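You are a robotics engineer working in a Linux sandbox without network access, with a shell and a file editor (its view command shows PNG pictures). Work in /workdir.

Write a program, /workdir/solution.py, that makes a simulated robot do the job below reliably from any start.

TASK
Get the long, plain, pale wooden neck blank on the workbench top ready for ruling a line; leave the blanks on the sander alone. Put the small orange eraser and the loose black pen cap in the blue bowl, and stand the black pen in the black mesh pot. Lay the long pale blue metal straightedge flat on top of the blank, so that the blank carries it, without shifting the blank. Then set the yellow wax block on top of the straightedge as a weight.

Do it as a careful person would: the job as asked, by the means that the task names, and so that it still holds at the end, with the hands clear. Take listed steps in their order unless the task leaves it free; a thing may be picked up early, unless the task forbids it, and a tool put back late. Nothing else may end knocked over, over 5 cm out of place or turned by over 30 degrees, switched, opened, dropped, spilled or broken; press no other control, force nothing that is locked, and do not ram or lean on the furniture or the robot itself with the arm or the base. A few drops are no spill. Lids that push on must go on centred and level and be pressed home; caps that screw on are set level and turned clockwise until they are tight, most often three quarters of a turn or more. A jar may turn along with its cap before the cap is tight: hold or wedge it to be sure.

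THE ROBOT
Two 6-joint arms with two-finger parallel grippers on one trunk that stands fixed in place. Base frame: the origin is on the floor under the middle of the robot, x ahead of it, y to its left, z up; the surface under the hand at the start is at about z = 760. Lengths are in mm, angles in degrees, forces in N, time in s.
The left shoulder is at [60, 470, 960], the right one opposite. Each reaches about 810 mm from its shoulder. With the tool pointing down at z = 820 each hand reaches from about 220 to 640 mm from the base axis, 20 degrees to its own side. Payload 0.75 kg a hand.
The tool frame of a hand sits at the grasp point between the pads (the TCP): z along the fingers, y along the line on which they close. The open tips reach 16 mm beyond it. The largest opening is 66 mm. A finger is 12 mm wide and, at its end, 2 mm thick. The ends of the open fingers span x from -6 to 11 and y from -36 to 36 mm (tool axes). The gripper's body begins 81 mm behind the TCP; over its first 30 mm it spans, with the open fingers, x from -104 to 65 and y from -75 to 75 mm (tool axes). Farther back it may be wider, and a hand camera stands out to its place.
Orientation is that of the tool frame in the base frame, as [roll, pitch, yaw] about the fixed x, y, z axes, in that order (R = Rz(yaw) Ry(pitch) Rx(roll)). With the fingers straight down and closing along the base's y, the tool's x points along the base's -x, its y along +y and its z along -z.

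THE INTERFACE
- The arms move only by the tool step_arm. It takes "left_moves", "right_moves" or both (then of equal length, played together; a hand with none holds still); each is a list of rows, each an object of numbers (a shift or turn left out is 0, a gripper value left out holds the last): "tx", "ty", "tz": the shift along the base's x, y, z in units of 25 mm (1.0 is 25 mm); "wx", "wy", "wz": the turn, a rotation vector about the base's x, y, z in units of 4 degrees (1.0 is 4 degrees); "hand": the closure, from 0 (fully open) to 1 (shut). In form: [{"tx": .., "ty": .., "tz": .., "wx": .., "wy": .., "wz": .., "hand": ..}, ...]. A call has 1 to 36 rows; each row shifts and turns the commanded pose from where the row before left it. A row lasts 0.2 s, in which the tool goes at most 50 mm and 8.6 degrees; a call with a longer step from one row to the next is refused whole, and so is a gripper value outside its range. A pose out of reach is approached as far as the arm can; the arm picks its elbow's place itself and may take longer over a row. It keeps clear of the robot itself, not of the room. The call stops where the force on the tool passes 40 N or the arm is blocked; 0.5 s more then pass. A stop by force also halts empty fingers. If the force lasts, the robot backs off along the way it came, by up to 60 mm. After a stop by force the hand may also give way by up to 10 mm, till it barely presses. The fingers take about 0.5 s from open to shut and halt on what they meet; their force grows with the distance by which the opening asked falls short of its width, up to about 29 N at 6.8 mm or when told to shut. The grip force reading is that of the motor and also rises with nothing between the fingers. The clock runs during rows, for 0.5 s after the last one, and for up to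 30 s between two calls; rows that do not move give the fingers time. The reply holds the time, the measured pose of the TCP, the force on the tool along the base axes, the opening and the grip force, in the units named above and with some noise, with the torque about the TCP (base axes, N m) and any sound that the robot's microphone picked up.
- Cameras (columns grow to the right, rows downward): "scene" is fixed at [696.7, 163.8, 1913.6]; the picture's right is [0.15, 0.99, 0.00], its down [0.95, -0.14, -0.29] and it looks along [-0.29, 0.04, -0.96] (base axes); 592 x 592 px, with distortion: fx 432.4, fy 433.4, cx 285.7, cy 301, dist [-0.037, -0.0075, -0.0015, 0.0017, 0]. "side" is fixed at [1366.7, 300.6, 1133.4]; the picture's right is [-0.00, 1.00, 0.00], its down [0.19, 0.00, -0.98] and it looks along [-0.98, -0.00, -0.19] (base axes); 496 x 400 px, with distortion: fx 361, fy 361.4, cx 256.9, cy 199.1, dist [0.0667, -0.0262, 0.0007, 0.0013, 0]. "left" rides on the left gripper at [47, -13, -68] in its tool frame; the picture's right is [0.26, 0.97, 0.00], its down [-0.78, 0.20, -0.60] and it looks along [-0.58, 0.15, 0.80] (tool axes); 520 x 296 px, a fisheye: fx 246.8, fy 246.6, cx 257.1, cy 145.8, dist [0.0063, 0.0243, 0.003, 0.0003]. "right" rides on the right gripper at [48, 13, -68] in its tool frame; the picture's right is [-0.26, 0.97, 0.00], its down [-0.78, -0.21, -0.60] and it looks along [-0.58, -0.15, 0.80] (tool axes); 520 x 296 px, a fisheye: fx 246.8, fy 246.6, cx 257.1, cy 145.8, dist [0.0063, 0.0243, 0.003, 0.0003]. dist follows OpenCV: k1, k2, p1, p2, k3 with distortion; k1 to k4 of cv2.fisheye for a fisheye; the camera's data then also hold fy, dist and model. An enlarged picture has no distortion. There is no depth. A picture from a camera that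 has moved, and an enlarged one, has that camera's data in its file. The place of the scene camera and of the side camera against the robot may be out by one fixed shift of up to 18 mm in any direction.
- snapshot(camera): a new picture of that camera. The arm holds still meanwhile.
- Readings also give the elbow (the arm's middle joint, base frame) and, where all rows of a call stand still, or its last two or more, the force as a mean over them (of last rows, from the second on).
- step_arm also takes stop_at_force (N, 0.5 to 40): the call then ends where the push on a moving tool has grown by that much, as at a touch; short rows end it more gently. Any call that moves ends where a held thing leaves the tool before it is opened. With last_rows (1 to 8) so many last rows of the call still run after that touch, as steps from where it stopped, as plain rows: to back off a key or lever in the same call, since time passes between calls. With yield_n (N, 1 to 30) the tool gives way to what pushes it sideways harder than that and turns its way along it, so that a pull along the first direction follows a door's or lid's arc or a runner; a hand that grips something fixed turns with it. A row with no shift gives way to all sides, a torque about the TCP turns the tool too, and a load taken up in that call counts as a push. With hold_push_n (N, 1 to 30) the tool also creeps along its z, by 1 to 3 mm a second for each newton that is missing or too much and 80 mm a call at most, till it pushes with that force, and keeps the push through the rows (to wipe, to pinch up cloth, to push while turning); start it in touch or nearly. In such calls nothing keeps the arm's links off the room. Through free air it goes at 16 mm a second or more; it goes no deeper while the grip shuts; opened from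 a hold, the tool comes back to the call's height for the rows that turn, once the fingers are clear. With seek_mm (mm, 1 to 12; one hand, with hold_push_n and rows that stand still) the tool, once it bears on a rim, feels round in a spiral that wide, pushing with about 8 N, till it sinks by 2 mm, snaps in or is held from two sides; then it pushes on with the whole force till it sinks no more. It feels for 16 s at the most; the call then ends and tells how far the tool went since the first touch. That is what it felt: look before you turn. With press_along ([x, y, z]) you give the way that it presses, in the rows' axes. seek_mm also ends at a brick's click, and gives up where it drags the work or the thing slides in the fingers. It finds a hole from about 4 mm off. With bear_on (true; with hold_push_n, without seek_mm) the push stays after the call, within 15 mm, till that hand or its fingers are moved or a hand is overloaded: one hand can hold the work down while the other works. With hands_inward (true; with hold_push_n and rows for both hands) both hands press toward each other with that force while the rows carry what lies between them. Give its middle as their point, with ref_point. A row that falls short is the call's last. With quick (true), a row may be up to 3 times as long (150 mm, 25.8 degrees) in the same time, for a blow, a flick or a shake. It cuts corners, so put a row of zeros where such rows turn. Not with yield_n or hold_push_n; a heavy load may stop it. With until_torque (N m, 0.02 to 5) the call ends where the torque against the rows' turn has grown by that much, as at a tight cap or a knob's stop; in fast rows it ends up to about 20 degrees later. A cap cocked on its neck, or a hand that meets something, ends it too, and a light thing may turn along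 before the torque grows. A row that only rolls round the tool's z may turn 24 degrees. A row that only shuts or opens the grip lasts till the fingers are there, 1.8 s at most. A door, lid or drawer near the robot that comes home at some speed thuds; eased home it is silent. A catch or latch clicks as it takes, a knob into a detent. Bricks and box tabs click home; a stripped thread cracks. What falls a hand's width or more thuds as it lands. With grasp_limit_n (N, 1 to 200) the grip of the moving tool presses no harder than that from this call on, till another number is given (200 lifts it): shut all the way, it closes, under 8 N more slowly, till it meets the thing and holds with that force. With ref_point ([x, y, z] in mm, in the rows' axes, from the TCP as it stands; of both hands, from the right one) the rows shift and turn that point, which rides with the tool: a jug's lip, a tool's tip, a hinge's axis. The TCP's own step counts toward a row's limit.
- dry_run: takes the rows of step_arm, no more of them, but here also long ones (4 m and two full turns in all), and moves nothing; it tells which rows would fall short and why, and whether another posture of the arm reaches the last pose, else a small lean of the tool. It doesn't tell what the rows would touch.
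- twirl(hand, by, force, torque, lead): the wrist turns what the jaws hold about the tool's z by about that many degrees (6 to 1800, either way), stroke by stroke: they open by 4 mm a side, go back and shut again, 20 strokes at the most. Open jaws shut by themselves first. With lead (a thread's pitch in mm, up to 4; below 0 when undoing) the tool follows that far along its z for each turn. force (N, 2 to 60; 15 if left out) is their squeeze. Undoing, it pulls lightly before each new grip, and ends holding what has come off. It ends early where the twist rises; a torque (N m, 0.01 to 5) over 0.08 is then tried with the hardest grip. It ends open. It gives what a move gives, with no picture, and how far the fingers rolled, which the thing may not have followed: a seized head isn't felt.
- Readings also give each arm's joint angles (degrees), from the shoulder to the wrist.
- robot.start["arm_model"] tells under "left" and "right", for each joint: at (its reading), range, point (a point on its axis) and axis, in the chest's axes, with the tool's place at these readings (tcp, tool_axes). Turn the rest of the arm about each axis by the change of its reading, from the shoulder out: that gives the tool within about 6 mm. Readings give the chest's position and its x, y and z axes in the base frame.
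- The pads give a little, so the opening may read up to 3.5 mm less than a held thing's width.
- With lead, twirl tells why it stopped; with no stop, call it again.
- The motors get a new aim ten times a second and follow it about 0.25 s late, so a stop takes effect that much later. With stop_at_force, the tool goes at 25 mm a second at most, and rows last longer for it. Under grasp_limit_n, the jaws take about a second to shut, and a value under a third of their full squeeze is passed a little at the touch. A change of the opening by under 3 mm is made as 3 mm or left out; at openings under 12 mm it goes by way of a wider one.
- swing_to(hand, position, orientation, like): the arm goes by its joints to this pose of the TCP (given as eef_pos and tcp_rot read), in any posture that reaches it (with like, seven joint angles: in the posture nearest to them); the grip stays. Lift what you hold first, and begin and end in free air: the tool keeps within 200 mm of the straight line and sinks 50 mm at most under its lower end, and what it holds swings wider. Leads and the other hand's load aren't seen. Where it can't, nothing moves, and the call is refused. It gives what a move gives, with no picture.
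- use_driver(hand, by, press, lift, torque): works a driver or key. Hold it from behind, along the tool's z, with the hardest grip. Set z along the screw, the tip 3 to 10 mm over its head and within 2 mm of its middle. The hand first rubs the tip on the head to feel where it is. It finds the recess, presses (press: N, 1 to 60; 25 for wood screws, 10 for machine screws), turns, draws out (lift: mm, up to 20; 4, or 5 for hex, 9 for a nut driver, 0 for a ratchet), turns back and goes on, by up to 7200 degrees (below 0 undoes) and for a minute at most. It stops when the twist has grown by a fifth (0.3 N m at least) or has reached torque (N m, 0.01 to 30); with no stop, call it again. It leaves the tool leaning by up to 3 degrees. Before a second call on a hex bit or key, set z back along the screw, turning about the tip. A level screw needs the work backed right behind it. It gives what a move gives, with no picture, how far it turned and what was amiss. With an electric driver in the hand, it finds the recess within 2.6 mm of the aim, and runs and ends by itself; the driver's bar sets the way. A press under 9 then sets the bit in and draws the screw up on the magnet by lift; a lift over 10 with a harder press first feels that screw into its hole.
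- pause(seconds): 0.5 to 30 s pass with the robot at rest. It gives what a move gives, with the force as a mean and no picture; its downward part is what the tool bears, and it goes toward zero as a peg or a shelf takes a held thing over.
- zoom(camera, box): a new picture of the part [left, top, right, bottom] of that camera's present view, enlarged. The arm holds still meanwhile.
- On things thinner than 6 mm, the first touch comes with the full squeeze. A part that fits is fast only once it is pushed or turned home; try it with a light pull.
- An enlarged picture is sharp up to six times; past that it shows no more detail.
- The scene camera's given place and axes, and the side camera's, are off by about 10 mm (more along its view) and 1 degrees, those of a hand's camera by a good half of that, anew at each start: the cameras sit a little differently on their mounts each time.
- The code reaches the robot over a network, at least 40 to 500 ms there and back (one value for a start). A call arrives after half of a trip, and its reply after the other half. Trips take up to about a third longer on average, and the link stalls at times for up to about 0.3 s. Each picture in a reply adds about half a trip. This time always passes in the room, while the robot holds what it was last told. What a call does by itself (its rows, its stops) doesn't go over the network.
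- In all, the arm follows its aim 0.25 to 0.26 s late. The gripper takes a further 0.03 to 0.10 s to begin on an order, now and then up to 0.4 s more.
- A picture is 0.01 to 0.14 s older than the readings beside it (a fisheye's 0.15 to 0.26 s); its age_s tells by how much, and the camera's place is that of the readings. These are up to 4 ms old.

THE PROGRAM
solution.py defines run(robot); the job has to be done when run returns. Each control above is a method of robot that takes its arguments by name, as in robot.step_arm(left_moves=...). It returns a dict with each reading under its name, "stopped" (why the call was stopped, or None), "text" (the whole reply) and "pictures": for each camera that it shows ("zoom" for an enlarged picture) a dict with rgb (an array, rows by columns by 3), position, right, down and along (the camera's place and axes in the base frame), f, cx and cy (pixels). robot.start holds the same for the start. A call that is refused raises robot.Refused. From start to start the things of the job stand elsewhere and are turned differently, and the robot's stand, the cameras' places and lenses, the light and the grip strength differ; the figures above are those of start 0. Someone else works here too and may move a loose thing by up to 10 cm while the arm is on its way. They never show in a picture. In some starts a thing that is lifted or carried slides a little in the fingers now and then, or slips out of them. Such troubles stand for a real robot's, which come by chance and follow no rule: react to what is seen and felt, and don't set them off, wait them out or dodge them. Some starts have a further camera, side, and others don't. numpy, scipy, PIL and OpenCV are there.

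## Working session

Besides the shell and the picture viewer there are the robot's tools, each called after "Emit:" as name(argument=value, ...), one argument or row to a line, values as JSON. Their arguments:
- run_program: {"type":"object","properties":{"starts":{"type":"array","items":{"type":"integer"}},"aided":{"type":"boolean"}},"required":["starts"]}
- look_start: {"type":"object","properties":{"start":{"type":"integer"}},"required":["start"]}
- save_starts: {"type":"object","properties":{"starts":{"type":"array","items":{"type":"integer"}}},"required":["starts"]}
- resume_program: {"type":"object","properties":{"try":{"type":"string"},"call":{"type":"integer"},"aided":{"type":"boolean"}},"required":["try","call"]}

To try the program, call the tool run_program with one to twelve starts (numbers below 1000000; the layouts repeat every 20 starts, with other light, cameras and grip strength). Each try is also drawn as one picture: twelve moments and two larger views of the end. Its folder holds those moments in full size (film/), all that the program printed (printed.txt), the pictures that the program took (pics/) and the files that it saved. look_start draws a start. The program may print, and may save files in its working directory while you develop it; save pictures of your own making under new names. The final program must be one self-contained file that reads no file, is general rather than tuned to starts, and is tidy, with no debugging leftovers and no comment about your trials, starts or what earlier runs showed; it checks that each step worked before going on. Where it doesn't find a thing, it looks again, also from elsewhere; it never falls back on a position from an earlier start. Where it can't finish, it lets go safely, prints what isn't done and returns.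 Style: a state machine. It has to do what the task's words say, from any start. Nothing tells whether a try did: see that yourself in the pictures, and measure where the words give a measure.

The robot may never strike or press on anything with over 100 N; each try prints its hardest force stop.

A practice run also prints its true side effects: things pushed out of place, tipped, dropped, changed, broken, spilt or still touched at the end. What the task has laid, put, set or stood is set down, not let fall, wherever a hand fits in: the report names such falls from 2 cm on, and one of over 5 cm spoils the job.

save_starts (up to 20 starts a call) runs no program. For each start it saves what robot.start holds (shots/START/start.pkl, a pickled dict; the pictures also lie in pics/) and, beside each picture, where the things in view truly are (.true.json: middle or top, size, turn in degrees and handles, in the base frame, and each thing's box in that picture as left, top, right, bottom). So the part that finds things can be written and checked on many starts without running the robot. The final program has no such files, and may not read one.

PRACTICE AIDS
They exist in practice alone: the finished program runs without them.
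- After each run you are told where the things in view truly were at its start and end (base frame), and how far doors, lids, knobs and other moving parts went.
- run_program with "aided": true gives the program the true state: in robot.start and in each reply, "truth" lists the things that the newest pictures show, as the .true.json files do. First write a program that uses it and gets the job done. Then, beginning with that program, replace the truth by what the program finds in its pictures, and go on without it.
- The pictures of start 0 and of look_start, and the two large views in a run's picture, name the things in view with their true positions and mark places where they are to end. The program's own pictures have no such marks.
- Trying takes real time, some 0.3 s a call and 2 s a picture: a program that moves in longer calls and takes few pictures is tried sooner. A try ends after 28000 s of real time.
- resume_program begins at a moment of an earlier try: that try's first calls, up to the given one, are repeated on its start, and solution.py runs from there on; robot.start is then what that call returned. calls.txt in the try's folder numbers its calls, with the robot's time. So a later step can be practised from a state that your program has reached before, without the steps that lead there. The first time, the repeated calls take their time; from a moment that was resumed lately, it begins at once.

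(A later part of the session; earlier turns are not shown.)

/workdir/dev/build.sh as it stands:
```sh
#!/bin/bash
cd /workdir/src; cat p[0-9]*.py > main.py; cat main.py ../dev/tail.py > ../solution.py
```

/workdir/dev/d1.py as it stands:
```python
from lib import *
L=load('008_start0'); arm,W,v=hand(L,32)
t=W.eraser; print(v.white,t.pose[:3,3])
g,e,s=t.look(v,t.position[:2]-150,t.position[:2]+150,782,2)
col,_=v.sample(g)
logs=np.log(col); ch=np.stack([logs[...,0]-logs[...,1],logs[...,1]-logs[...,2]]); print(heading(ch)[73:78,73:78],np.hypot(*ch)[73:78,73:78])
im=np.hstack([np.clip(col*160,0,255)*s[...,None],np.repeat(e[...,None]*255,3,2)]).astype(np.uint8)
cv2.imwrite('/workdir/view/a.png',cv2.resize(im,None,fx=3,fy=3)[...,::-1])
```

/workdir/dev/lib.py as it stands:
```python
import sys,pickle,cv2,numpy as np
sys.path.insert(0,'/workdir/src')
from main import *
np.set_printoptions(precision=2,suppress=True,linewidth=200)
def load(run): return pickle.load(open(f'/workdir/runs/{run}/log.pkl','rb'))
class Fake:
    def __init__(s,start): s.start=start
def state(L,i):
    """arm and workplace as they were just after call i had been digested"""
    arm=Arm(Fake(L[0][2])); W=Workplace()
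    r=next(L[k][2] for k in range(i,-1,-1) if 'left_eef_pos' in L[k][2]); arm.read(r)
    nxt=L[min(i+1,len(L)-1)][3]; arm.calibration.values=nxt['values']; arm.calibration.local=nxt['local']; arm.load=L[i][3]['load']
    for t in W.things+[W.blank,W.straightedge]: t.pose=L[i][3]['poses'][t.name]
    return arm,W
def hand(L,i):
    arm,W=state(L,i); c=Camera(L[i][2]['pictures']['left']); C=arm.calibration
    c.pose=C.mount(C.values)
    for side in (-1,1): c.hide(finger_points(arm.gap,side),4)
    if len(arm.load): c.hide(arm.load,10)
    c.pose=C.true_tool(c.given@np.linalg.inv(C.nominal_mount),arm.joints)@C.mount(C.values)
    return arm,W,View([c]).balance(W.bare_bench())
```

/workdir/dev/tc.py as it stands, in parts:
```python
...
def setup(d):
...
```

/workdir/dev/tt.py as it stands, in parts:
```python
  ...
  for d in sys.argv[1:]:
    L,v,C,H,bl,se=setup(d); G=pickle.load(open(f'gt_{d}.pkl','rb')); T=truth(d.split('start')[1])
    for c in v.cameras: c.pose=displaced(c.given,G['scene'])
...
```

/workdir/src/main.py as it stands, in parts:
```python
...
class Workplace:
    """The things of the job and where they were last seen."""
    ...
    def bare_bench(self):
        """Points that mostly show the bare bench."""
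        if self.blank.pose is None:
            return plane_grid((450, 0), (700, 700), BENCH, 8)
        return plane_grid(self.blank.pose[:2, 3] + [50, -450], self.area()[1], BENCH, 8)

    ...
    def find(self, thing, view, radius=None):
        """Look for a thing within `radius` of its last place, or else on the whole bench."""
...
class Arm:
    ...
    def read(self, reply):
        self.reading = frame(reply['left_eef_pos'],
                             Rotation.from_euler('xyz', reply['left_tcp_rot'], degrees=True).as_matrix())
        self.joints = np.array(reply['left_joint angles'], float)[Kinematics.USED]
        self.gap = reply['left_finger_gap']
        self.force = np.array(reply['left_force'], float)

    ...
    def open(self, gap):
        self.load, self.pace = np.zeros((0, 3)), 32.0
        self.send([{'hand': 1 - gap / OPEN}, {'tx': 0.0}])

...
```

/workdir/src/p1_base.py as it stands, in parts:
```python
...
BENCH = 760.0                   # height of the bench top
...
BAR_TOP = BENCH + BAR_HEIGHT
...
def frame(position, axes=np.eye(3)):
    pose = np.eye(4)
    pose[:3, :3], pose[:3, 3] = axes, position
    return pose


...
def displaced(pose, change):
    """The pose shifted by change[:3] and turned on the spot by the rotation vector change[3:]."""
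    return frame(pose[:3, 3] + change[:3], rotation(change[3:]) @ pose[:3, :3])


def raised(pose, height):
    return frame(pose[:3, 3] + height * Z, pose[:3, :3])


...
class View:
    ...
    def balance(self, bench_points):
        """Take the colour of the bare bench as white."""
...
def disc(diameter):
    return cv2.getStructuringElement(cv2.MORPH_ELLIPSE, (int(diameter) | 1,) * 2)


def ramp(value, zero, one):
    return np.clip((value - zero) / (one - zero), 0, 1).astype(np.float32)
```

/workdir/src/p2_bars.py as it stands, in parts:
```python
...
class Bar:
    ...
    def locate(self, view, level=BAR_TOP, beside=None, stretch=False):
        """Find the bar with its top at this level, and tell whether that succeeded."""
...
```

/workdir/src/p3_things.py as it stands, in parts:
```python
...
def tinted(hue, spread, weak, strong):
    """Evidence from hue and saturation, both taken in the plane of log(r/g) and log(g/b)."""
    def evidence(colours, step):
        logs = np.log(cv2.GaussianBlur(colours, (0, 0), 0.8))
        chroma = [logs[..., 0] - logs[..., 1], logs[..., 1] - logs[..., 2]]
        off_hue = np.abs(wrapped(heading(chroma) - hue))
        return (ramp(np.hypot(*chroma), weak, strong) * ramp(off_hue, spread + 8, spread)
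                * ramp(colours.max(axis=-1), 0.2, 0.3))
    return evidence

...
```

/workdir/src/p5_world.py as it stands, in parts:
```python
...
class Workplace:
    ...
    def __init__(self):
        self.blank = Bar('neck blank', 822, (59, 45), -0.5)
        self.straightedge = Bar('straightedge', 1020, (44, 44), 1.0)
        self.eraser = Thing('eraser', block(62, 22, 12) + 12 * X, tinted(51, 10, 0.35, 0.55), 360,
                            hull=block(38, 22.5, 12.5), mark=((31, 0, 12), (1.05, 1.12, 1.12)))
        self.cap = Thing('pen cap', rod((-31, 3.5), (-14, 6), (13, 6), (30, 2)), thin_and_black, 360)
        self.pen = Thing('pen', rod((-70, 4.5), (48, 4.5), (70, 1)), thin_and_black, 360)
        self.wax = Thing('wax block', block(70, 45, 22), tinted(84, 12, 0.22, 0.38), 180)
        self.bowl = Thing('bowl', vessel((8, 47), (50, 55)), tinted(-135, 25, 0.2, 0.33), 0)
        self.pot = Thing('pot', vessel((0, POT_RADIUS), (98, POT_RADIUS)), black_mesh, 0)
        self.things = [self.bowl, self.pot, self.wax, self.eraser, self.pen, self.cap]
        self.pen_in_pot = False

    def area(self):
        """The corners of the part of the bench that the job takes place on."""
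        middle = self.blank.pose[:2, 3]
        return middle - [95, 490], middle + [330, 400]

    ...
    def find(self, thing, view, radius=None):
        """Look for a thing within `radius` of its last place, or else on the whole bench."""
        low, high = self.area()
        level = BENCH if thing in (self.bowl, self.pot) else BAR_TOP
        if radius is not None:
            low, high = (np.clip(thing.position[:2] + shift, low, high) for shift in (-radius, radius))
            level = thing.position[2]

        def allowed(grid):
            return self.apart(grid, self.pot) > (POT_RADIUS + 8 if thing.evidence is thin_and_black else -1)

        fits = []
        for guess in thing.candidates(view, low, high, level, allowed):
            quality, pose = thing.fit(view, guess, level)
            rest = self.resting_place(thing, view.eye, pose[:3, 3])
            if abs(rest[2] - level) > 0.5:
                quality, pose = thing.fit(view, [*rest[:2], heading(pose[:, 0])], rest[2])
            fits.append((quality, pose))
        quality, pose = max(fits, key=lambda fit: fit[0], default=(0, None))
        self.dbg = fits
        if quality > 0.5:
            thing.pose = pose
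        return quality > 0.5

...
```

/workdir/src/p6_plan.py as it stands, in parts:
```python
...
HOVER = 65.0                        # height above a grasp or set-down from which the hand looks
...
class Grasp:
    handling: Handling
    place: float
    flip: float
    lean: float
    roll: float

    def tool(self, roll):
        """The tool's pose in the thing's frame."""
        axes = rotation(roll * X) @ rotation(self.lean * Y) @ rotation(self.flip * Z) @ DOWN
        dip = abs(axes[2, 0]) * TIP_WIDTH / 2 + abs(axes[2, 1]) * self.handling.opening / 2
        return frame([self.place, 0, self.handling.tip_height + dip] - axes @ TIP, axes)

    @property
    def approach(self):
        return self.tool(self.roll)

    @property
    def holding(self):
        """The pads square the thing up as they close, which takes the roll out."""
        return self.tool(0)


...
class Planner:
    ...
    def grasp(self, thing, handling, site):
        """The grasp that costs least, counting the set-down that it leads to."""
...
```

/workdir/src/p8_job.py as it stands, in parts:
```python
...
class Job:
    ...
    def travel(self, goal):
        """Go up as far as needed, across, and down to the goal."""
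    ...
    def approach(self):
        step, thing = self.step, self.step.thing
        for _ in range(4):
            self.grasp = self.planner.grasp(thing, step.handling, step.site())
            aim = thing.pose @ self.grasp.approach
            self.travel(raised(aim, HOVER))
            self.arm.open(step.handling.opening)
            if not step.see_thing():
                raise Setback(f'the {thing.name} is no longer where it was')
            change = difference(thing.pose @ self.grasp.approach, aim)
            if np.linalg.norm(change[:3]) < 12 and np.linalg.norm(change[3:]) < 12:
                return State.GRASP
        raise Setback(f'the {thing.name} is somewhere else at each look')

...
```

```bash
cd /workdir && python3 - <<'E'
import re
p='src/p3_things.py'; s=open(p).read()
s=s.replace("""        return (ramp(np.hypot(*chroma), weak, strong) * ramp(off_hue, spread + 8, spread)
                * ramp(colours.max(axis=-1), 0.2, 0.3))
""","""        likeness = (ramp(np.hypot(*chroma), weak, strong) * ramp(off_hue, spread + 8, spread)
                    * ramp(colours.max(axis=-1), 0.2, 0.3))
        return cv2.morphologyEx(likeness, cv2.MORPH_CLOSE, disc(12 / step))
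""")
open(p,'w').write(s)
p='src/p5_world.py'; s=open(p).read()
s=s.replace("tinted(51, 10, 0.35, 0.55)","tinted(45, 15, 0.24, 0.38)")
open(p,'w').write(s)
E
dev/build.sh; cd dev; python3 d1.py >/dev/null; python3 tt.py 003_start0 003_start1 003_start3 004_start13 004_start2 004_start5 004_start6 2>&1 | grep -v "^     " 
```

```text
003_start0 bowl 0.97/0.66 (-0.8,-0.3) | pot 0.86/0.77 (0.2,0.3) | wax bl 0.92/0.00 (-0.2,-0.3) 74 | eraser 0.90/0.00 (-10.3,0.2) 1 | pen 0.86/0.20 (-0.3,0.2) 91 | pen ca 0.66/0.17 (-1.9,-0.4) 179 3.2
003_start1 bowl 0.97/0.00 (-0.8,0.2) | pot 0.87/0.80 (0.2,0.5) | wax bl 0.93/0.00 (-0.5,-0.1) 53 | eraser 0.92/0.00 (-11.4,0.4) 1 | pen 0.87/0.18 (-0.3,0.7) 91 | pen ca 0.68/0.19 (0.6,-0.4) -2 3.5
003_start3 bowl 0.97/0.00 (-0.6,0.1) | pot 0.90/0.39 (-1.6,0.3) | wax bl 0.92/0.00 (0.3,-0.0) 66 | eraser 0.96/0.00 (-10.6,0.2) 0 | pen 0.85/0.38 (-0.8,-0.3) 91 | pen ca 0.62/0.24 (0.8,-0.9) -3 3.7
004_start13 bowl 0.95/0.76 (-0.8,-0.6) | pot 0.88/0.71 (0.9,-0.3) | wax bl 0.91/0.00 (0.1,0.2) 12 | eraser 0.93/0.00 (-11.1,1.0) 0 | pen 0.86/0.34 (-0.5,0.2) 91 | pen ca 0.63/0.27 (0.8,-0.9) -2 3.4
004_start2 bowl 0.97/0.00 (-0.6,0.6) | pot 0.88/0.79 (-1.1,0.8) | wax bl 0.93/0.00 (-0.4,0.2) 134 | eraser 0.94/0.00 (-11.1,0.4) 0 | pen 0.83/0.15 (-0.5,0.2) 91 | pen ca 0.69/0.18 (0.3,-0.7) -2 3.4
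004_start5 bowl 0.97/0.00 (-1.1,-0.1) | pot 0.91/0.78 (1.4,0.7) | wax bl 0.93/0.00 (-0.3,0.1) 56 | eraser 0.91/0.00 (-10.3,0.5) -0 | pen 0.86/0.17 (-0.3,0.2) 91 | pen ca 0.68/0.19 (-5.4,-0.7) 179 3.5
004_start6 bowl 0.97/0.00 (-0.1,-0.1) | pot 0.91/0.71 (-0.1,0.2) | wax bl 0.93/0.00 (-0.4,0.0) 62 | eraser 0.92/0.00 (-11.1,0.4) 0 | pen 0.87/0.17 (-0.3,0.7) 91 | pen ca 0.63/0.21 (-3.2,-0.2) 179 3.4
```

```bash
cd /workdir/dev; cat > d2.py <<'E'
from tt import *
for d in sys.argv[1:]:
    L,v,C,H,bl,se=setup(d); G=pickle.load(open(f'gt_{d}.pkl','rb'))
    for c in v.cameras: c.pose=displaced(c.given,G['scene'])
    W=Workplace(); W.straightedge.locate(v); W.blank.locate(v,beside=W.straightedge); v.balance(W.bare_bench())
    for th in (W.bowl,W.pot):
        W.find(th,v); print(d,th.name,[(round(float(q),2),p[:2,3].round()) for q,p in W.dbg])
E
python3 d2.py 003_start0 003_start1 004_start13 004_start2 004_start5
```

```text
003_start0 bowl [(0.95, array([582., 211.])), (0.66, array([258., 797.])), (0.97, array([582., 211.]))]
003_start0 pot [(0.85, array([536., -94.])), (0.86, array([536., -94.])), (0.77, array([261.,  -1.]))]
003_start1 bowl [(0.95, array([570., 189.])), (0.97, array([570., 189.])), (0.97, array([571., 189.]))]
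003_start1 pot [(0.87, array([505., -44.])), (0.87, array([505., -44.])), (0.8, array([262., 110.]))]
004_start13 bowl [(0.95, array([534., 169.])), (0.75, array([257., 666.])), (0.76, array([255., 709.]))]
004_start13 pot [(0.88, array([519., -15.])), (0.71, array([ 261., -140.])), (0.88, array([519., -15.]))]
004_start2 bowl [(0.95, array([517., 227.])), (0.97, array([516., 228.])), (0.97, array([517., 228.]))]
004_start2 pot [(0.88, array([522.,  66.])), (0.88, array([522.,  67.])), (0.79, array([212.,  99.]))]
004_start5 bowl [(0.95, array([581., 160.])), (0.97, array([582., 159.])), (0.97, array([581., 160.]))]
004_start5 pot [(0.91, array([535., -26.])), (0.78, array([260., -27.])), (0.91, array([536., -25.]))]
```

```bash
cd /workdir && python3 - <<'E'
p='src/p5_world.py'; s=open(p).read()
s=s.replace("""        low, high = self.area()
        level = BENCH if thing in (self.bowl, self.pot) else BAR_TOP
""","""        low, high = self.area()
        level = BAR_TOP
        if thing in (self.bowl, self.pot):
            low, level = low + [100, 0], BENCH
""")
open(p,'w').write(s)
p='src/p6_plan.py'; s=open(p).read()
s=s.replace("""    @property
    def holding(self):""","""    @property
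    def lookout(self):
        \"\"\"The pose before the approach, from which the hand camera has the thing in view.\"\"\"
        return self.approach @ frame([8, 0, -HOVER])

    @property
    def holding(self):""")
open(p,'w').write(s)
p='src/p8_job.py'; s=open(p).read()
s=s.replace("""            self.travel(raised(aim, HOVER))
            self.arm.open(step.handling.opening)""","""            self.travel(thing.pose @ self.grasp.lookout)
            self.arm.open(step.handling.opening)""")
open(p,'w').write(s)
E
dev/build.sh
```

```text
(no output)
```

Emit:
run_program(
  starts=[0],
  aided=true,
)

```text
start 0: the program ran to its end; ended at 410 s after 226 calls; force stops 0; side effects: none; picture: runs/009_start0/film.png
truly, at the start (base frame, mm): eraser middle [398.0, 211.0, 788.0], turned 0.0 degrees; parts bowl middle [583.0, 211.0, 785.0], turned -76.0 degrees; pen cap middle [394.0, -42.0, 787.0], turned -87.0 degrees; ballpoint pen middle [388.0, 80.0, 786.0], turned 1.0 degrees; pen pot middle [536.0, -94.0, 809.0], turned 142.0 degrees; straightedge middle [328.0, 400.0, 771.0], turned -90.0 degrees; long neck blank middle [400.0, 330.0, 771.0], turned -90.0 degrees; wax block middle [612.0, 339.0, 771.0], turned -106.0 degrees; idler roller middle [267.0, -273.0, 995.0], slid to 0.0 (shut 0.0, open 6.0); belt tension lever middle [497.0, -213.0, 997.0], turned to 0.0 degrees (shut 0.0, open 60.0); sander cord middle [333.0, -149.0, 754.0]; shaped neck middle [491.0, -289.0, 1085.0], turned -4.0 degrees; motor pulley middle [496.0, -209.0, 853.0], turned to -0.0 degrees (shut 0.0, open 360.0); rough neck blank middle [491.0, -292.0, 1045.0], turned -4.0 degrees; tracking knob middle [281.0, -357.0, 995.0], turned to -0.0 degrees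 (shut -270.0, open 270.0); sander switch middle [350.0, -291.0, 796.0], turned to -0.0 degrees (shut 0.0, open 50.0)
truly, at the end (base frame, mm): eraser middle [588.0, 218.0, 770.0], turned 109.0 degrees; parts bowl middle [578.0, 209.0, 785.0], turned -77.0 degrees; pen cap middle [561.0, 200.0, 769.0], turned -135.0 degrees; ballpoint pen middle [543.0, -89.0, 825.0], turned -177.0 degrees; pen pot middle [536.0, -94.0, 809.0], turned 143.0 degrees; straightedge middle [394.0, 401.0, 793.0], turned -90.0 degrees; long neck blank middle [400.0, 330.0, 771.0], turned -90.0 degrees; wax block middle [393.0, 369.0, 815.0], turned 90.0 degrees; idler roller middle [267.0, -273.0, 995.0], slid to 0.0 (shut 0.0, open 6.0); tracking knob middle [281.0, -357.0, 995.0], turned to -0.0 degrees (shut -270.0, open 270.0); shaped neck middle [491.0, -289.0, 1085.0], turned -4.0 degrees; belt tension lever middle [497.0, -213.0, 997.0], turned to 0.0 degrees (shut 0.0, open 60.0); rough neck blank middle [491.0, -292.0, 1045.0], turned -4.0 degrees; sander cord middle [333.0, -149.0, 754.0]
truly, parts that move: idler roller slides from 0 (shut) to 6 (open) mm: 0 at the start, 0 to 0 on the way, 0 at the end; belt tension lever turns from 0 (shut) to 60 (open) degrees: 0 at the start, 0 to 0 on the way, 0 at the end; motor pulley turns from 0 (shut) to 360 (open) degrees: -0 at the start, -0 to -0 on the way, -0 at the end; tracking knob turns from -270 (shut) to 270 (open) degrees: -0 at the start, -0 to -0 on the way, -0 at the end; sander switch turns from 0 (shut) to 50 (open) degrees: -0 at the start, -0 to -0 on the way, -0 at the end; bar clamp pad slides from -20 (shut) to 19 (open) mm: 0 at the start, 0 to 0 on the way, 0 at the end; bar clamp screw turns from -1800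 (shut) to 1710 (open) degrees: 0 at the start, 0 to 0 on the way, 0 at the end; bar clamp jaw slides from -29 (shut) to 133 (open) mm: 0 at the start, 0 to 0 on the way, 0 at the end
GRASP: the hand met something 49 mm above where it was going
All steps are done.
```

```bash
cd /workdir && sed -n '/^CHOOSE/,$p' runs/009_start0/trace.txt | cut -c1-150
```

```text
CHOOSE  call 26 t38
APPROACH eraser call 26 t38
 grasp (8, 0, 0, 0) cost 4
  27 t53 9r d [-42.8  94.1 -78.6] tip [391.6 206.1 870.5] F [ 1. -1.  4.] gap 65.9 
  28 t55 4r d [ -2.    2.5 -21. ] tip [386.9 209.8 849.7] F [ 2. -3.  6.] gap 65.9 
  29 t56 2r d [0. 0. 0.] tip [387.2 210.3 849.4] F [ 3. -2.  5.] gap 39.9 
 place True 87/103 own [-0.87 -0.39  0.11 -0.02 -0.04 -0.04]
 find eraser hand True q[0.91 0.9  0.9  0.86] [391.1 209.2 782. ] yaw 0.20 true [398.0, 211.0, 788.0] yaw 0.0 tilt 0
GRASP eraser call 31 t56
  32 t60 6r d [ 12.8  -1.3 -33.4] tip [395.1 211.7 812.5] F [-12.   8.   4.] gap 39.9 
  33 t62 5r d [  3.6  -2.4 -15.1] tip [401.9 208.  799. ] F [-4.  3.  4.] gap 39.9 
  34 t63 5r d [-2.7  1.2 -8.2] tip [401.5 208.1 791.9] F [-2.  2.  4.] gap 39.9 
  35 t65 4r d [-2.3  1.  -4.7] tip [399.2 209.9 787.7] F [ 3. -2.  7.] gap 39.9 
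  36 t66 4r d [ 0.  -0.8 -3.2] tip [396.8 210.6 782.3] F [-6.  7.  5.] gap 39.9 
 lowered err [-2.21  1.36 -2.25  0.18  0.42  0.01]
  37 t69 5r d [0. 0. 0.] tip [396.7 208.5 782.5] F [-3.  2.  8.] gap 21.2 
  38 t70 7r d [ 2.8  1.2 67. ] tip [394.1 213.5 830.8] F [ -2.   0. -10.] gap 21.2 
  39 t72 4r d [ 4.5 -3.9 18.6] tip [400.9 208.8 849.5] F [-1.  0. -9.] gap 21.2 
CARRY eraser call 39 t72
  40 t78 24r d [190.3   5.3 -12.2] tip [599.6 208.8 852.2] F [-22.  12.   1.] gap 21.2 
  41 t79 4r d [ -1.2   3.7 -13.5] tip [599.8 210.6 833.9] F [12. -6.  3.] gap 21.2 
  42 t80 4r d [-1.   1.3  5.4] tip [596.3 213.5 826.8] F [ 21. -10.  -2.] gap 21.2 
 place True 65/71 own [-0.02 -1.32 -0.2  -0.04 -0.02  0.05]
 find bowl hand True q[0.96 0.95 0.95] [583.1 210.2 760. ] yaw 0.00 true [583.0, 211.0, 785.0] yaw -76.0 tilt 0
SET_DOWN eraser call 44 t80
  45 t84 6r d [ -1.1   0.6 -27.5] tip [596.  213.9 809.4] F [14. -5.  1.] gap 21.2 
  46 t86 5r d [ -1.4  -0.8 -19. ] tip [597.2 212.8 801.2] F [ 5. -2.  5.] gap 21.2 
  47 t88 5r d [ -2.4   0.3 -14.8] tip [592.4 214.2 783.1] F [-11.   6.   4.] gap 21.2 
  48 t89 5r d [ 1.9 -1.  -5.9] tip [591.5 213.9 775.9] F [-18.   9.   3.] gap 21.2 
  49 t91 4r d [ 2.8 -0.7 -2.6] tip [595.5 212.5 773.9] F [-19.   8.   5.] gap 21.2 
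 lowered err [ 0.98 -0.65  0.51  0.11 -0.05 -0.23]
  50 t93 2r d [0. 0. 0.] tip [595.7 212.3 774.1] F [-8.  4. -0.] gap 30.2 
  51 t94 6r d [-0.9  1.2 65.4] tip [591.1 214.5 812.3] F [-1.  1. -9.] gap 30.2 
  52 t96 4r d [ 3.  -1.1 26.9] tip [595.2 212.8 839.5] F [ 3. -1. -8.] gap 30.2 
CHECK eraser call 52 t96
  53 t97 2r d [0. 0. 0.] tip [595.3 212.3 840.7] F [14. -6. -6.] gap 65.9 
 place True 67/71 own [ 0.1  -1.05 -0.11 -0.01 -0.01  0.06]
 find eraser hand True q[0.91 0.91 0.91 0.91] [595.6 209.4 763. ] yaw 110.95 true [592.0, 220.0, 770.0] yaw 111.0 tilt 0
CHOOSE eraser call 55 t97
APPROACH pen cap call 55 t97
 grasp (0, 180, 30, 10) cost 11
  56 t106 20r d [-238.8 -250.9    6.7] tip [362.3 -34.7 848.5] F [  9. -18.  -4.] gap 65.9 
  57 t108 4r d [-7.2 -1.5 -8.6] tip [355.2 -34.8 841.2] F [  9. -21.  -5.] gap 65.9 
  58 t111 2r d [0. 0. 0.] tip [354.7 -35.2 840.9] F [  5. -10.  -5.] gap 27.1 
 place True 45/49 own [ 0.17  0.22 -0.34  0.05  0.03  0.11]
 find pen cap hand True q[0.74 0.74 0.74 0.73] [396.4 -41.8 782. ] yaw -0.18 true [394.0, -42.0, 787.0] yaw -87.0 tilt 91
 grasp (0, 0, -30, -10) cost 13
  61 t117 4r d [ 1.2  0.8 -1.3] tip [355.6 -33.4 842.7] F [  6. -16.  -4.] gap 27.1 
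  62 t118 2r d [0. 0. 0.] tip [355.5 -33.4 842.9] F [  6. -15.  -5.] gap 27.1 
 place True 45/46 own [ 0.    0.06 -0.22  0.07  0.07  0.03]
 find pen cap hand True q[0.74 0.74 0.73 0.73] [396.4 -41.8 782. ] yaw -0.18 true [394.0, -42.0, 787.0] yaw -87.0 tilt 91
GRASP pen cap call 64 t118
  65 t124 12r d [40.2 -8.3 -2.2] tip [396.4 -44.5 857.5] F [-10.  22.   0.] gap 27.1 
  66 t126 6r d [  0.1   2.3 -35.5] tip [397.2 -42.9 826.3] F [-2.  7.  4.] gap 27.1 
  67 t127 5r d [ -0.7   1.  -19.9] tip [396.5 -42.  806.1] F [-5. 10.  5.] gap 27.1 
  68 t129 5r d [-0.1  0.2 -9.9] tip [396.5 -41.2 796.2] F [-0. -0.  6.] gap 27.1 
  69 t130 4r d [-0.1 -0.7 -4.9] tip [396.1 -40.3 790.7] F [-3.  4.  5.] gap 27.1 
  70 t132 4r d [ 0.3 -1.5 -2.3] tip [396.5 -39.5 787.4] F [-6. 16.  5.] gap 27.1 
 lowered err [ 0.1   2.19 -0.96  0.31  0.02  0.3 ]
  71 t134 5r d [0. 0. 0.] tip [397.5 -41.1 787.7] F [-5. 10.  5.] gap 10.9 
  72 t136 7r d [-0.9 -0.3 65.7] tip [393.5 -36.4 823.3] F [ 0.  1. -9.] gap 10.5 
  73 t138 5r d [ 2.6 -4.8 29.8] tip [396.6 -44.  852.9] F [ -0.   2. -10.] gap 10.5 
CARRY pen cap call 73 t138
  74 t143 19r d [176.7 244.  -12.6] tip [568.1 193.  869.2] F [-24.  12.  -2.] gap 10.5 
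  75 t144 5r d [  0.3   6.5 -27.8] tip [571.6 202.9 846.8] F [ 4. -2.  6.] gap 10.5 
  76 t146 4r d [-2.6 -2.5 -5.7] tip [568.6 201.5 839.7] F [-8.  4.  3.] gap 10.5 
 place True 92/93 own [-0.4   1.64 -0.44  0.04  0.03 -0.01]
 find bowl hand True q[0.85 0.85 0.78] [584.5 211.  760. ] yaw 0.00 true [583.0, 211.0, 785.0] yaw -76.0 tilt 0
SET_DOWN pen cap call 78 t146
  79 t150 6r d [  0.7  -2.4 -33. ] tip [570.9 200.7 807.7] F [ 5. -2.  6.] gap 10.5 
  80 t152 5r d [ -0.7   0.5 -17.4] tip [570.5 200.6 789.7] F [ 4. -1.  6.] gap 10.5 
  81 t153 5r d [-0.2  0.8 -8.4] tip [569.7 200.7 780.9] F [ 1. -1.  5.] gap 10.5 
  82 t155 4r d [ 0.6  0.7 -4. ] tip [569.7 201.8 777.5] F [-5.  2.  6.] gap 10.5 
  83 t156 4r d [ 0.6 -0.5 -2.5] tip [569.8 202.1 774.3] F [-20.  10.   5.] gap 10.5 
 lowered err [-0.39  0.72 -0.7   0.03  0.2   0.27]
  84 t158 2r d [0. 0. 0.] tip [569.9 202.1 774.2] F [ 3. -2. -0.] gap 19.5 
  85 t160 6r d [ 0.7 -0.4 66.8] tip [564.7 204.6 811.8] F [ -3.   1. -10.] gap 19.5 
  86 t161 4r d [ 5.  -2.9 29.1] tip [571.3 200.2 841.8] F [ 8. -4. -5.] gap 19.5 
CHECK pen cap call 86 t161
  87 t163 2r d [0. 0. 0.] tip [572.3 199.6 844.3] F [ 1. -0. -6.] gap 65.9 
 place True 76/76 own [0.22 0.99 0.18 0.   0.01 0.  ]
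 find pen cap hand True q[0.54 0.54 0.54 0.53] [556.8 209.1 763. ] yaw -49.47 true [561.0, 200.0, 769.0] yaw -135.0 tilt 91
CHOOSE pen cap call 89 t163
APPROACH pen call 89 t163
 grasp (38, 180, 20, 0) cost 9
  90 t173 10r d [-186.7  -50.2   -3.7] tip [393.  146.7 854.4] F [ 15. -10.  -4.] gap 65.9 
  91 t174 4r d [ -3.5  -1.6 -11.1] tip [390.5 142.8 851.2] F [ 6. -2.  0.] gap 65.9 
  92 t175 4r d [-0.7  2.4 -8. ] tip [389.7 145.7 847.6] F [ 6. -3.  5.] gap 65.9 
  93 t179 2r d [0. 0. 0.] tip [389.5 146.  847.2] F [-4.  4. -0.] gap 25.8 
 place True 108/116 own [ 1.84  0.68 -0.27  0.02 -0.04 -0.01]
 find pen hand True q[0.64 0.63 0.35 0.32] [392.7  72.4 782. ] yaw -88.66 true [388.0, 80.0, 787.0] yaw 1.0 tilt 90
 grasp (-38, 0, -20, 0) cost 9
  96 t188 4r d [ 0.4 -5.3 -3.7] tip [388.7 142.8 844.1] F [-10.   8.   3.] gap 25.8 
  97 t189 2r d [0. 0. 0.] tip [388.5 141.9 843.8] F [-11.  10.   3.] gap 25.8 
 place True 108/113 own [ 0.86  0.33 -0.5   0.02 -0.04 -0.  ]
 find pen hand True q[0.65 0.64 0.34 0.33] [390.7  80.6 782. ] yaw 90.89 true [388.0, 80.0, 787.0] yaw 1.0 tilt 90
 grasp (38, 180, 20, 0) cost 9
  100 t199 4r d [ 2.8  7.6 -1.4] tip [392.8 144.7 844.7] F [ 0. -2.  2.] gap 25.8 
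  101 t200 2r d [0. 0. 0.] tip [392.5 144.7 844.5] F [ 0. -1.  2.] gap 25.8 
 place True 105/113 own [ 0.78  0.33 -0.13 -0.   -0.02 -0.01]
 find pen hand True q[0.62 0.62 0.28 0.28] [390.5  71.8 782. ] yaw -89.11 true [388.0, 80.0, 787.0] yaw 1.0 tilt 90
 grasp (-38, 0, -20, 0) cost 9
  104 t209 4r d [-2.4 -5.6 -1.5] tip [387.6 143.1 842.5] F [-9.  9.  2.] gap 25.8 
  105 t210 2r d [0. 0. 0.] tip [387.8 143.  842.5] F [-8.  7.  3.] gap 25.8 
 place True 106/113 own [ 0.66  0.41 -0.37  0.01  0.   -0.  ]
 find pen hand True q[0.65 0.65 0.13 0.11] [388.5  72.6 782. ] yaw -88.88 true [388.0, 80.0, 787.0] yaw 1.0 tilt 90
GRASP pen call 107 t210
  108 t216 11r d [  1.7 -32.8  -2.2] tip [387.2 112.2 838.6] F [-10.  11.   3.] gap 25.8 
  109 t218 6r d [  0.   -1.8 -27.9] tip [390.9 107.2 816. ] F [ 1. -1.  6.] gap 25.8 
  110 t220 5r d [ -3.2   3.2 -16.6] tip [387.3 107.8 798.8] F [ 3. -3.  6.] gap 25.8 
  111 t221 5r d [ 0.3  2.7 -8. ] tip [386.8 109.9 790.4] F [ 3. -3.  6.] gap 25.8 
  112 t222 4r d [ 0.9  0.6 -3.8] tip [387.1 113.1 785.6] F [-1.  2.  5.] gap 25.8 
  113 t224 4r d [ 0.5 -2.4 -1. ] tip [386.7 111.  784.2] F [-4.  3.  7.] gap 25.8 
 lowered err [-0.92  0.44 -0.5  -0.04  0.19  0.02]
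  114 t226 5r d [0. 0. 0.] tip [387.1 110.6 784.2] F [ 2. -2.  6.] gap 7.3 
  115 t228 7r d [ 1.6  0.2 65.4] tip [384.2 114.5 827.4] F [-2.  1. -9.] gap 7.3 
  116 t230 5r d [ 3.1 -3.6 22.1] tip [388.9 110.4 848.5] F [ -1.   2. -11.] gap 7.3 
CARRY pen call 116 t230
  117 t232 6r d [ 0.9  0.2 59.9] tip [389.7 109.5 908.5] F [-0. -1. -9.] gap 7.3 
  118 t238 27r d [ 128.5 -195.5   69. ] tip [ 536.2  -87.2 1002. ] F [-9. 16.  4.] gap 7.3 
  119 t239 4r d [ -4.4   0.2 -14.3] tip [532.9 -89.1 995.4] F [ 3. -2.  5.] gap 7.3 
  120 t241 4r d [-0.4  2.8 -7.5] tip [532.6 -86.2 987.4] F [ 2. -1.  5.] gap 7.3 
 find pot scene True q[0.89 0.89 0.88] [536.3 -95.1 760. ] yaw 0.00 true [536.0, -94.0, 809.0] yaw 142.0 tilt 0
SET_DOWN pen call 122 t241
  123 t243 6r d [ -4.4   1.7 -58.8] tip [526.9 -82.5 928.6] F [ 3. -2.  5.] gap 7.3 
  124 t245 6r d [  1.6  -1.6 -30. ] tip [527.3 -84.8 894.7] F [-3.  3.  6.] gap 7.3 
  125 t246 5r d [  1.2   0.8 -13. ] tip [527.9 -84.4 880.5] F [-4.  6.  6.] gap 7.3 
  126 t248 5r d [ 0.7  0.4 -6. ] tip [528.6 -82.7 873. ] F [-6.  8.  6.] gap 7.3 
  127 t249 4r d [ 0.1 -1.1 -2.5] tip [528.8 -83.8 871.5] F [-5.  6.  6.] gap 7.3 
  128 t251 4r d [-0.   0.  -0.9] tip [529.  -82.6 867.3] F [-10.  16.   7.] gap 7.3 
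 lowered err [ 0.2   1.16 -3.16  0.2   0.28  0.32]
  129 t253 2r d [0. 0. 0.] tip [529.  -82.7 867.4] F [ 2. -2. -0.] gap 34.2 
  130 t254 6r d [ 0.4 -0.5 68.7] tip [528.6 -81.9 901.9] F [ 0. -1. -8.] gap 34.2 
  131 t256 5r d [ 0.1 -1.8 33.9] tip [530.4 -87.6 937. ] F [ 0. -2. -8.] gap 34.2 
CHECK pen call 131 t256
  132 t257 2r d [0. 0. 0.] tip [530.6 -88.3 939.5] F [ 3. -5. -6.] gap 65.9 
 place True 68/70 own [-0.94 -0.87  0.96 -0.02 -0.   -0.02]
CHOOSE pen call 136 t257
APPROACH straightedge call 136 t257
 grasp (0, 180, 0, 0) cost 1
  137 t265 23r d [-181.5  491.2  -96.9] tip [330.3 406.3 865.3] F [13. -5. -6.] gap 65.9 
  138 t267 5r d [  0.1   0.2 -34.7] tip [332.2 405.5 839.2] F [-1. -2.  6.] gap 65.9 
  139 t268 4r d [-0.7  0.4 -8.3] tip [332.  405.6 830.7] F [ 2. -0.  8.] gap 65.9 
  140 t269 2r d [0. 0. 0.] tip [331.4 405.7 829.8] F [1. 0. 6.] gap 60.3 
 place True 147/149 own [ 1.51  0.64  0.37 -0.02 -0.02  0.  ]
 bar straightedge True q0.65 [327.5 396.5 782. ] yaw 90.08 true [328.0, 400.0, 771.0] yaw -90.0 tilt 0
 bar neck blank True q0.81 [399.5 328.  782. ] yaw 90.08 true [400.0, 330.0, 771.0] yaw -90.0 tilt 0
GRASP straightedge call 143 t269
  144 t275 6r d [ -7.  -10.9 -32.9] tip [327.8 397.4 797.2] F [ 3. -0.  7.] gap 60.3 
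  145 t276 5r d [ -0.4  -1.1 -16.6] tip [326.6 396.2 780.7] F [ 1. -1.  8.] gap 60.3 
  146 t278 5r d [ 0.8  0.1 -8.4] tip [327.  396.2 772.6] F [ 1. -0.  8.] gap 60.3 
  147 t279 4r d [ 0.5  0.2 -4.3] tip [327.8 396.8 767.4] F [ 1. -1.  8.] gap 60.3 
  148 t281 4r d [-0.4 -0.3 -1.4] tip [327.6 396.9 767.2] F [-1.  1.  6.] gap 60.3 
  149 t282 4r d [-0.2 -0.4 -1.2] tip [328.4 396.3 766. ] F [ 4. -1.  6.] gap 60.3 
 lowered err [ 0.84 -0.17 -0.01  0.05 -0.31  0.21]
  150 t284 5r d [0. 0. 0.] tip [328.5 396.3 765.9] F [3. 1. 9.] gap 43.7 
  151 t286 9r d [-0.4  0.9 44.3] tip [316.9 399.7 798. ] F [ -1.  -2. -18.] gap 43.7 
  152 t288 5r d [10.  -3.1 11.9] tip [326.2 396.9 808.7] F [ -1.  -0. -16.] gap 43.7 
CARRY straightedge call 152 t288
  153 t291 13r d [72.9 -0.3  0.8] tip [404.5 392.8 817.5] F [-14.   3.  -3.] gap 43.7 
  154 t292 5r d [-4.6  3.7 -7.4] tip [403.1 395.4 813.2] F [-2. -1.  1.] gap 43.7 
 place True 48/48 own [ 0.81  0.57 -0.18  0.02 -0.05  0.04]
SET_DOWN straightedge call 157 t292
  158 t296 5r d [ -3.    1.1 -13.6] tip [399.7 397.6 799.5] F [-0.  0.  2.] gap 43.7 
  159 t298 5r d [-0.5 -1.1 -7.3] tip [400.1 397.3 793.4] F [ 3. -1.  2.] gap 43.7 
  160 t300 4r d [-0.7 -0.8 -4.2] tip [399.4 397.5 788.1] F [3. 0. 4.] gap 43.7 
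  161 t301 4r d [ 0.2 -0.9 -1.1] tip [399.2 397.6 787.7] F [-10.   5.   5.] gap 43.7 
  162 t302 4r d [ 0.2 -0.9 -0.7] tip [399.1 397.1 787.7] F [-11.   3.   4.] gap 43.7 
  163 t304 4r d [ 0.3 -0.4 -0.8] tip [399.4 397.  787.8] F [-15.   4.  10.] gap 43.7 
  164 t305 4r d [-0.  -0.4 -0.8] tip [400.5 396.1 787.8] F [-2.  2. 13.] gap 43.7 
  165 t306 4r d [-1.   0.5 -0.7] tip [400.5 396.  787.8] F [-2.  3.  9.] gap 43.7 
  166 t308 4r d [-1.1  0.6 -0.8] tip [400.5 396.  787.7] F [ 3.  2. 11.] gap 43.7 
 lowered err [ 1.07 -0.58  0.67 -0.1   0.04 -0.11]
  167 t310 2r d [0. 0. 0.] tip [400.6 396.1 787.6] F [-0.  0.  1.] gap 61.7 
  168 t312 6r d [-0.5  1.2 65.5] tip [389.8 397.3 836.3] F [  1.   1. -11.] gap 61.7 
  169 t313 4r d [ 9.1 -0.5 16.6] tip [401.1 396.1 851.2] F [ -0.  -2. -11.] gap 61.7 
CHECK straightedge call 169 t313
  170 t314 2r d [0. 0. 0.] tip [401.3 396.2 851.3] F [0. 0. 1.] gap 65.7 
 place True 91/91 own [ 1.04  0.55 -0.1   0.01 -0.03  0.06]
 bar straightedge True q0.61 [391.5 408.  782. ] yaw 89.98 true [397.0, 400.0, 793.0] yaw -90.0 tilt 0
 bar straightedge True q0.67 [398.  397.5 804. ] yaw 89.93 true [397.0, 400.0, 793.0] yaw -90.0 tilt 0
CHOOSE straightedge call 173 t314
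APPROACH wax block call 173 t314
 grasp (0, 0, 0, -8) cost 3
  174 t324 27r d [201.2 -60.  -18.3] tip [605.7 330.5 841.6] F [-22.   5.  -0.] gap 65.7 
  175 t325 4r d [-1.5  1.7 -6.9] tip [604.3 332.8 817.8] F [24. -8. -3.] gap 65.7 
  176 t327 4r d [ 0.5 -0.5 17. ] tip [604.2 332.1 831.8] F [26. -6. -3.] gap 65.7 
  177 t328 2r d [0. 0. 0.] tip [604.2 332.2 832. ] F [24. -6. -3.] gap 65.7 
 place True 86/86 own [-0.56 -1.82 -0.36 -0.03 -0.02  0.01]
 find wax block hand True q[0.95 0.91 0.91] [615.3 336.9 760. ] yaw 74.64 true [612.0, 339.0, 771.0] yaw -106.0 tilt 0
GRASP wax block call 179 t328
  180 t332 6r d [ 12.    8.8 -31.9] tip [615.8 336.3 820.1] F [-21.   5.   3.] gap 65.7 
RECOVER wax block call 180 t332
  181 t333 2r d [0. 0. 0.] tip [616.1 336.3 820.2] F [-20.   4.   3.] gap 65.7 
  182 t335 6r d [ 0.6  0.2 64.9] tip [614.8 337.4 858.6] F [-1.  0. -9.] gap 65.7 
  183 t336 4r d [ 0.9 -1.  26.4] tip [618.2 336.9 886.3] F [-0.  1. -9.] gap 65.7 
SURVEY wax block call 183 t336
  184 t342 25r d [-509.8 -141.9  249.4] tip [ 105.4  194.5 1154.6] F [  2.  -2. -10.] gap 65.7 
  185 t343 4r d [ -6.8   7.6 -20.3] tip [  97.5  204.1 1140.6] F [  3. -13.  11.] gap 65.7 
  186 t345 4r d [ 1.8 -2.4 -6.6] tip [  98.1  203.6 1137.4] F [-0. -6.  9.] gap 65.7 
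 bar straightedge True q0.76 [393.5 390.5 782. ] yaw 90.00 true [397.0, 400.0, 793.0] yaw -90.0 tilt 0
 bar straightedge True q0.83 [399.5 395.5 804. ] yaw 89.98 true [397.0, 400.0, 793.0] yaw -90.0 tilt 0
 find bowl scene True q[0.77 0.76 0.75] [580.9 205.3 760. ] yaw 0.00 true [578.0, 209.0, 785.0] yaw -77.0 tilt 0
 find pot scene True q[0.84 0.84 0.75] [538.9 -98.7 760. ] yaw 0.00 true [536.0, -94.0, 809.0] yaw 143.0 tilt 0
 find wax block scene True q[0.93 0.93 0.93] [614.7 335.7 760. ] yaw 74.46 true [612.0, 339.0, 771.0] yaw -106.0 tilt 0
 find eraser scene True q[0.92 0.92 0.92 0.9 ] [593.9 204.  763. ] yaw 109.11 true [588.0, 218.0, 770.0] yaw 109.0 tilt 0
 find pen scene False q[0.31 0.31] none true [543.0, -89.0, 825.0] yaw -177.0 tilt 34
 find pen cap scene True q[0.65 0.64 0.31 0.3 ] [562.9 195.5 763. ] yaw -49.67 true [561.0, 200.0, 769.0] yaw -135.0 tilt 91
CHOOSE wax block call 190 t345
APPROACH wax block call 190 t345
 grasp (0, 0, 0, -8) cost 3
  191 t355 25r d [ 496.8  133.3 -303.9] tip [598.4 332.2 828.4] F [-22.   5.   0.] gap 65.7 
  192 t356 4r d [ 5.2 -1.5  6.4] tip [604.8 330.4 834.6] F [-20.   4.  -0.] gap 65.7 
  193 t358 2r d [0. 0. 0.] tip [605.  330.4 834.7] F [-18.   4.  -0.] gap 65.7 
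 place True 89/89 own [-0.41 -1.46 -0.62 -0.02  0.04  0.02]
 find wax block hand True q[0.94 0.91 0.91] [614.7 336.7 760. ] yaw 74.64 true [612.0, 339.0, 771.0] yaw -106.0 tilt 0
GRASP wax block call 195 t358
  196 t362 6r d [  9.4   6.3 -32.9] tip [612.8 334.3 803.4] F [-22.   4.   2.] gap 65.7 
  197 t363 5r d [  1.7   2.4 -17.4] tip [619.1 338.2 791.1] F [ 5. -2.  6.] gap 65.7 
  198 t365 5r d [ -4.1  -1.5 -11.1] tip [615.3 337.9 780.2] F [ 4. -1.  5.] gap 65.7 
  199 t366 4r d [-0.5 -1.2 -5.8] tip [612.1 338.5 770.7] F [-18.   5.   3.] gap 65.7 
 lowered err [-2.49  1.62  0.18  0.43  0.7   0.03]
  200 t369 5r d [0. 0. 0.] tip [612.5 338.1 770.8] F [-17.   4.   3.] gap 45.6 
  201 t371 7r d [ 2.4 -1.  64.7] tip [608.2 337.8 807.3] F [ 1.  0. -9.] gap 45.6 
  202 t372 5r d [ 5.8 -0.9 28. ] tip [616.2 335.7 837.4] F [15. -4. -5.] gap 45.6 
CARRY wax block call 202 t372
  203 t379 32r d [-215.    21.4   13.8] tip [402.7 360.6 869.8] F [17. -5. -2.] gap 45.6 
  204 t381 5r d [ -5.    0.8 -19.8] tip [399.4 361.5 849.6] F [16. -4. -4.] gap 45.6 
 place True 64/64 own [ 1.34  0.84  0.21  0.03 -0.04  0.07]
 bar straightedge True q0.61 [392. 408. 782.] yaw 89.94 true [397.0, 400.0, 793.0] yaw -90.0 tilt 0
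 bar straightedge True q0.67 [398.5 394.5 804. ] yaw 89.89 true [397.0, 400.0, 793.0] yaw -90.0 tilt 0
SET_DOWN wax block call 207 t381
  208 t386 5r d [ -2.8  -2.7 -21.7] tip [399.9 361.7 841.4] F [ 4. -1.  4.] gap 45.6 
  209 t388 5r d [ -1.1  -0.6 -17.1] tip [397.6 361.1 824.1] F [-4.  2.  5.] gap 45.6 
  210 t389 5r d [ 0.8  0.  -8.5] tip [399.  360.3 817.5] F [-7.  3.  6.] gap 45.6 
  211 t391 4r d [-0.6  0.9 -5.3] tip [400.5 359.9 813.8] F [1. 0. 9.] gap 44.5 
  212 t392 4r d [-2.   1.3 -4.7] tip [401.1 359.8 811.9] F [ 4. -2. 14.] gap 44.3 
  213 t394 4r d [-2.5  1.4 -2.8] tip [401.3 360.  811.7] F [-3. -0. 16.] gap 44.3 
 lowered err [ 2.62 -1.14  2.69 -0.32 -0.73 -0.03]
  214 t395 2r d [0. 0. 0.] tip [396.7 362.5 804.1] F [ 1. -1.  6.] gap 62.4 
  215 t397 6r d [ 2.2 -0.6 70.8] tip [391.5 364.  859.5] F [ -1.  -1. -10.] gap 62.4 
  216 t398 4r d [ 6.4 -2.6 15.4] tip [399.6 362.  876.1] F [  0.   1. -10.] gap 62.4 
CHECK wax block call 216 t398
  217 t400 2r d [0. 0. 0.] tip [400.  362.5 876.4] F [-2.  1. -1.] gap 65.9 
 place True 108/109 own [ 1.15  0.88  0.08  0.02 -0.03  0.05]
 find wax block hand True q[0.95 0.92 0.91] [394.3 363.1 804. ] yaw 90.00 true [393.0, 369.0, 815.0] yaw 90.0 tilt 0
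CHOOSE wax block call 219 t400
SURVEY  call 219 t400
  220 t407 18r d [-293.4 -163.   258. ] tip [ 106.5  195.4 1135.4] F [ 2. -2. -8.] gap 65.9 
  221 t408 4r d [-6.5  7.1 -1.6] tip [  98.6  200.8 1139.8] F [  1. -14.  12.] gap 65.9 
  222 t410 4r d [ 0.8  1.  -5.8] tip [  98.9  202.9 1134.3] F [  0. -11.   8.] gap 65.9 
 bar straightedge True q0.67 [390.  409.5 782. ] yaw 90.04 true [394.0, 401.0, 793.0] yaw -90.0 tilt 0
 bar straightedge True q0.66 [398.8 396.  804. ] yaw 90.45 true [394.0, 401.0, 793.0] yaw -90.0 tilt 0
 find bowl scene True q[0.78 0.76 0.75] [579.7 205.3 760. ] yaw 0.00 true [578.0, 209.0, 785.0] yaw -77.0 tilt 0
 find pot scene True q[0.85 0.85 0.85] [538.9 -98.7 760. ] yaw 0.00 true [536.0, -94.0, 809.0] yaw 143.0 tilt 0
 find wax block scene True q[0.92 0.91 0.9 ] [394.3 365.3 804. ] yaw 90.00 true [393.0, 369.0, 815.0] yaw 90.0 tilt 0
 find eraser scene True q[0.91 0.91 0.91 0.89] [593.4 203.9 763. ] yaw 109.31 true [588.0, 218.0, 770.0] yaw 109.0 tilt 0
 find pen scene False q[0.31 0.31] none true [543.0, -89.0, 825.0] yaw -177.0 tilt 34
 find pen cap scene True q[0.65 0.64 0.31 0.31] [562.4 195.2 763. ] yaw -49.47 true [561.0, 200.0, 769.0] yaw -135.0 tilt 91
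CHOOSE  call 226 t410
FINISH  call 226 t410
calib [ 5.17  2.68 -7.1  -0.38  0.07 -0.41  1.36 -1.96 -0.06 -0.46  0.13  0.44 -0.05 -0.17 -0.13  1.55 -0.58 -0.32 -0.95]
```

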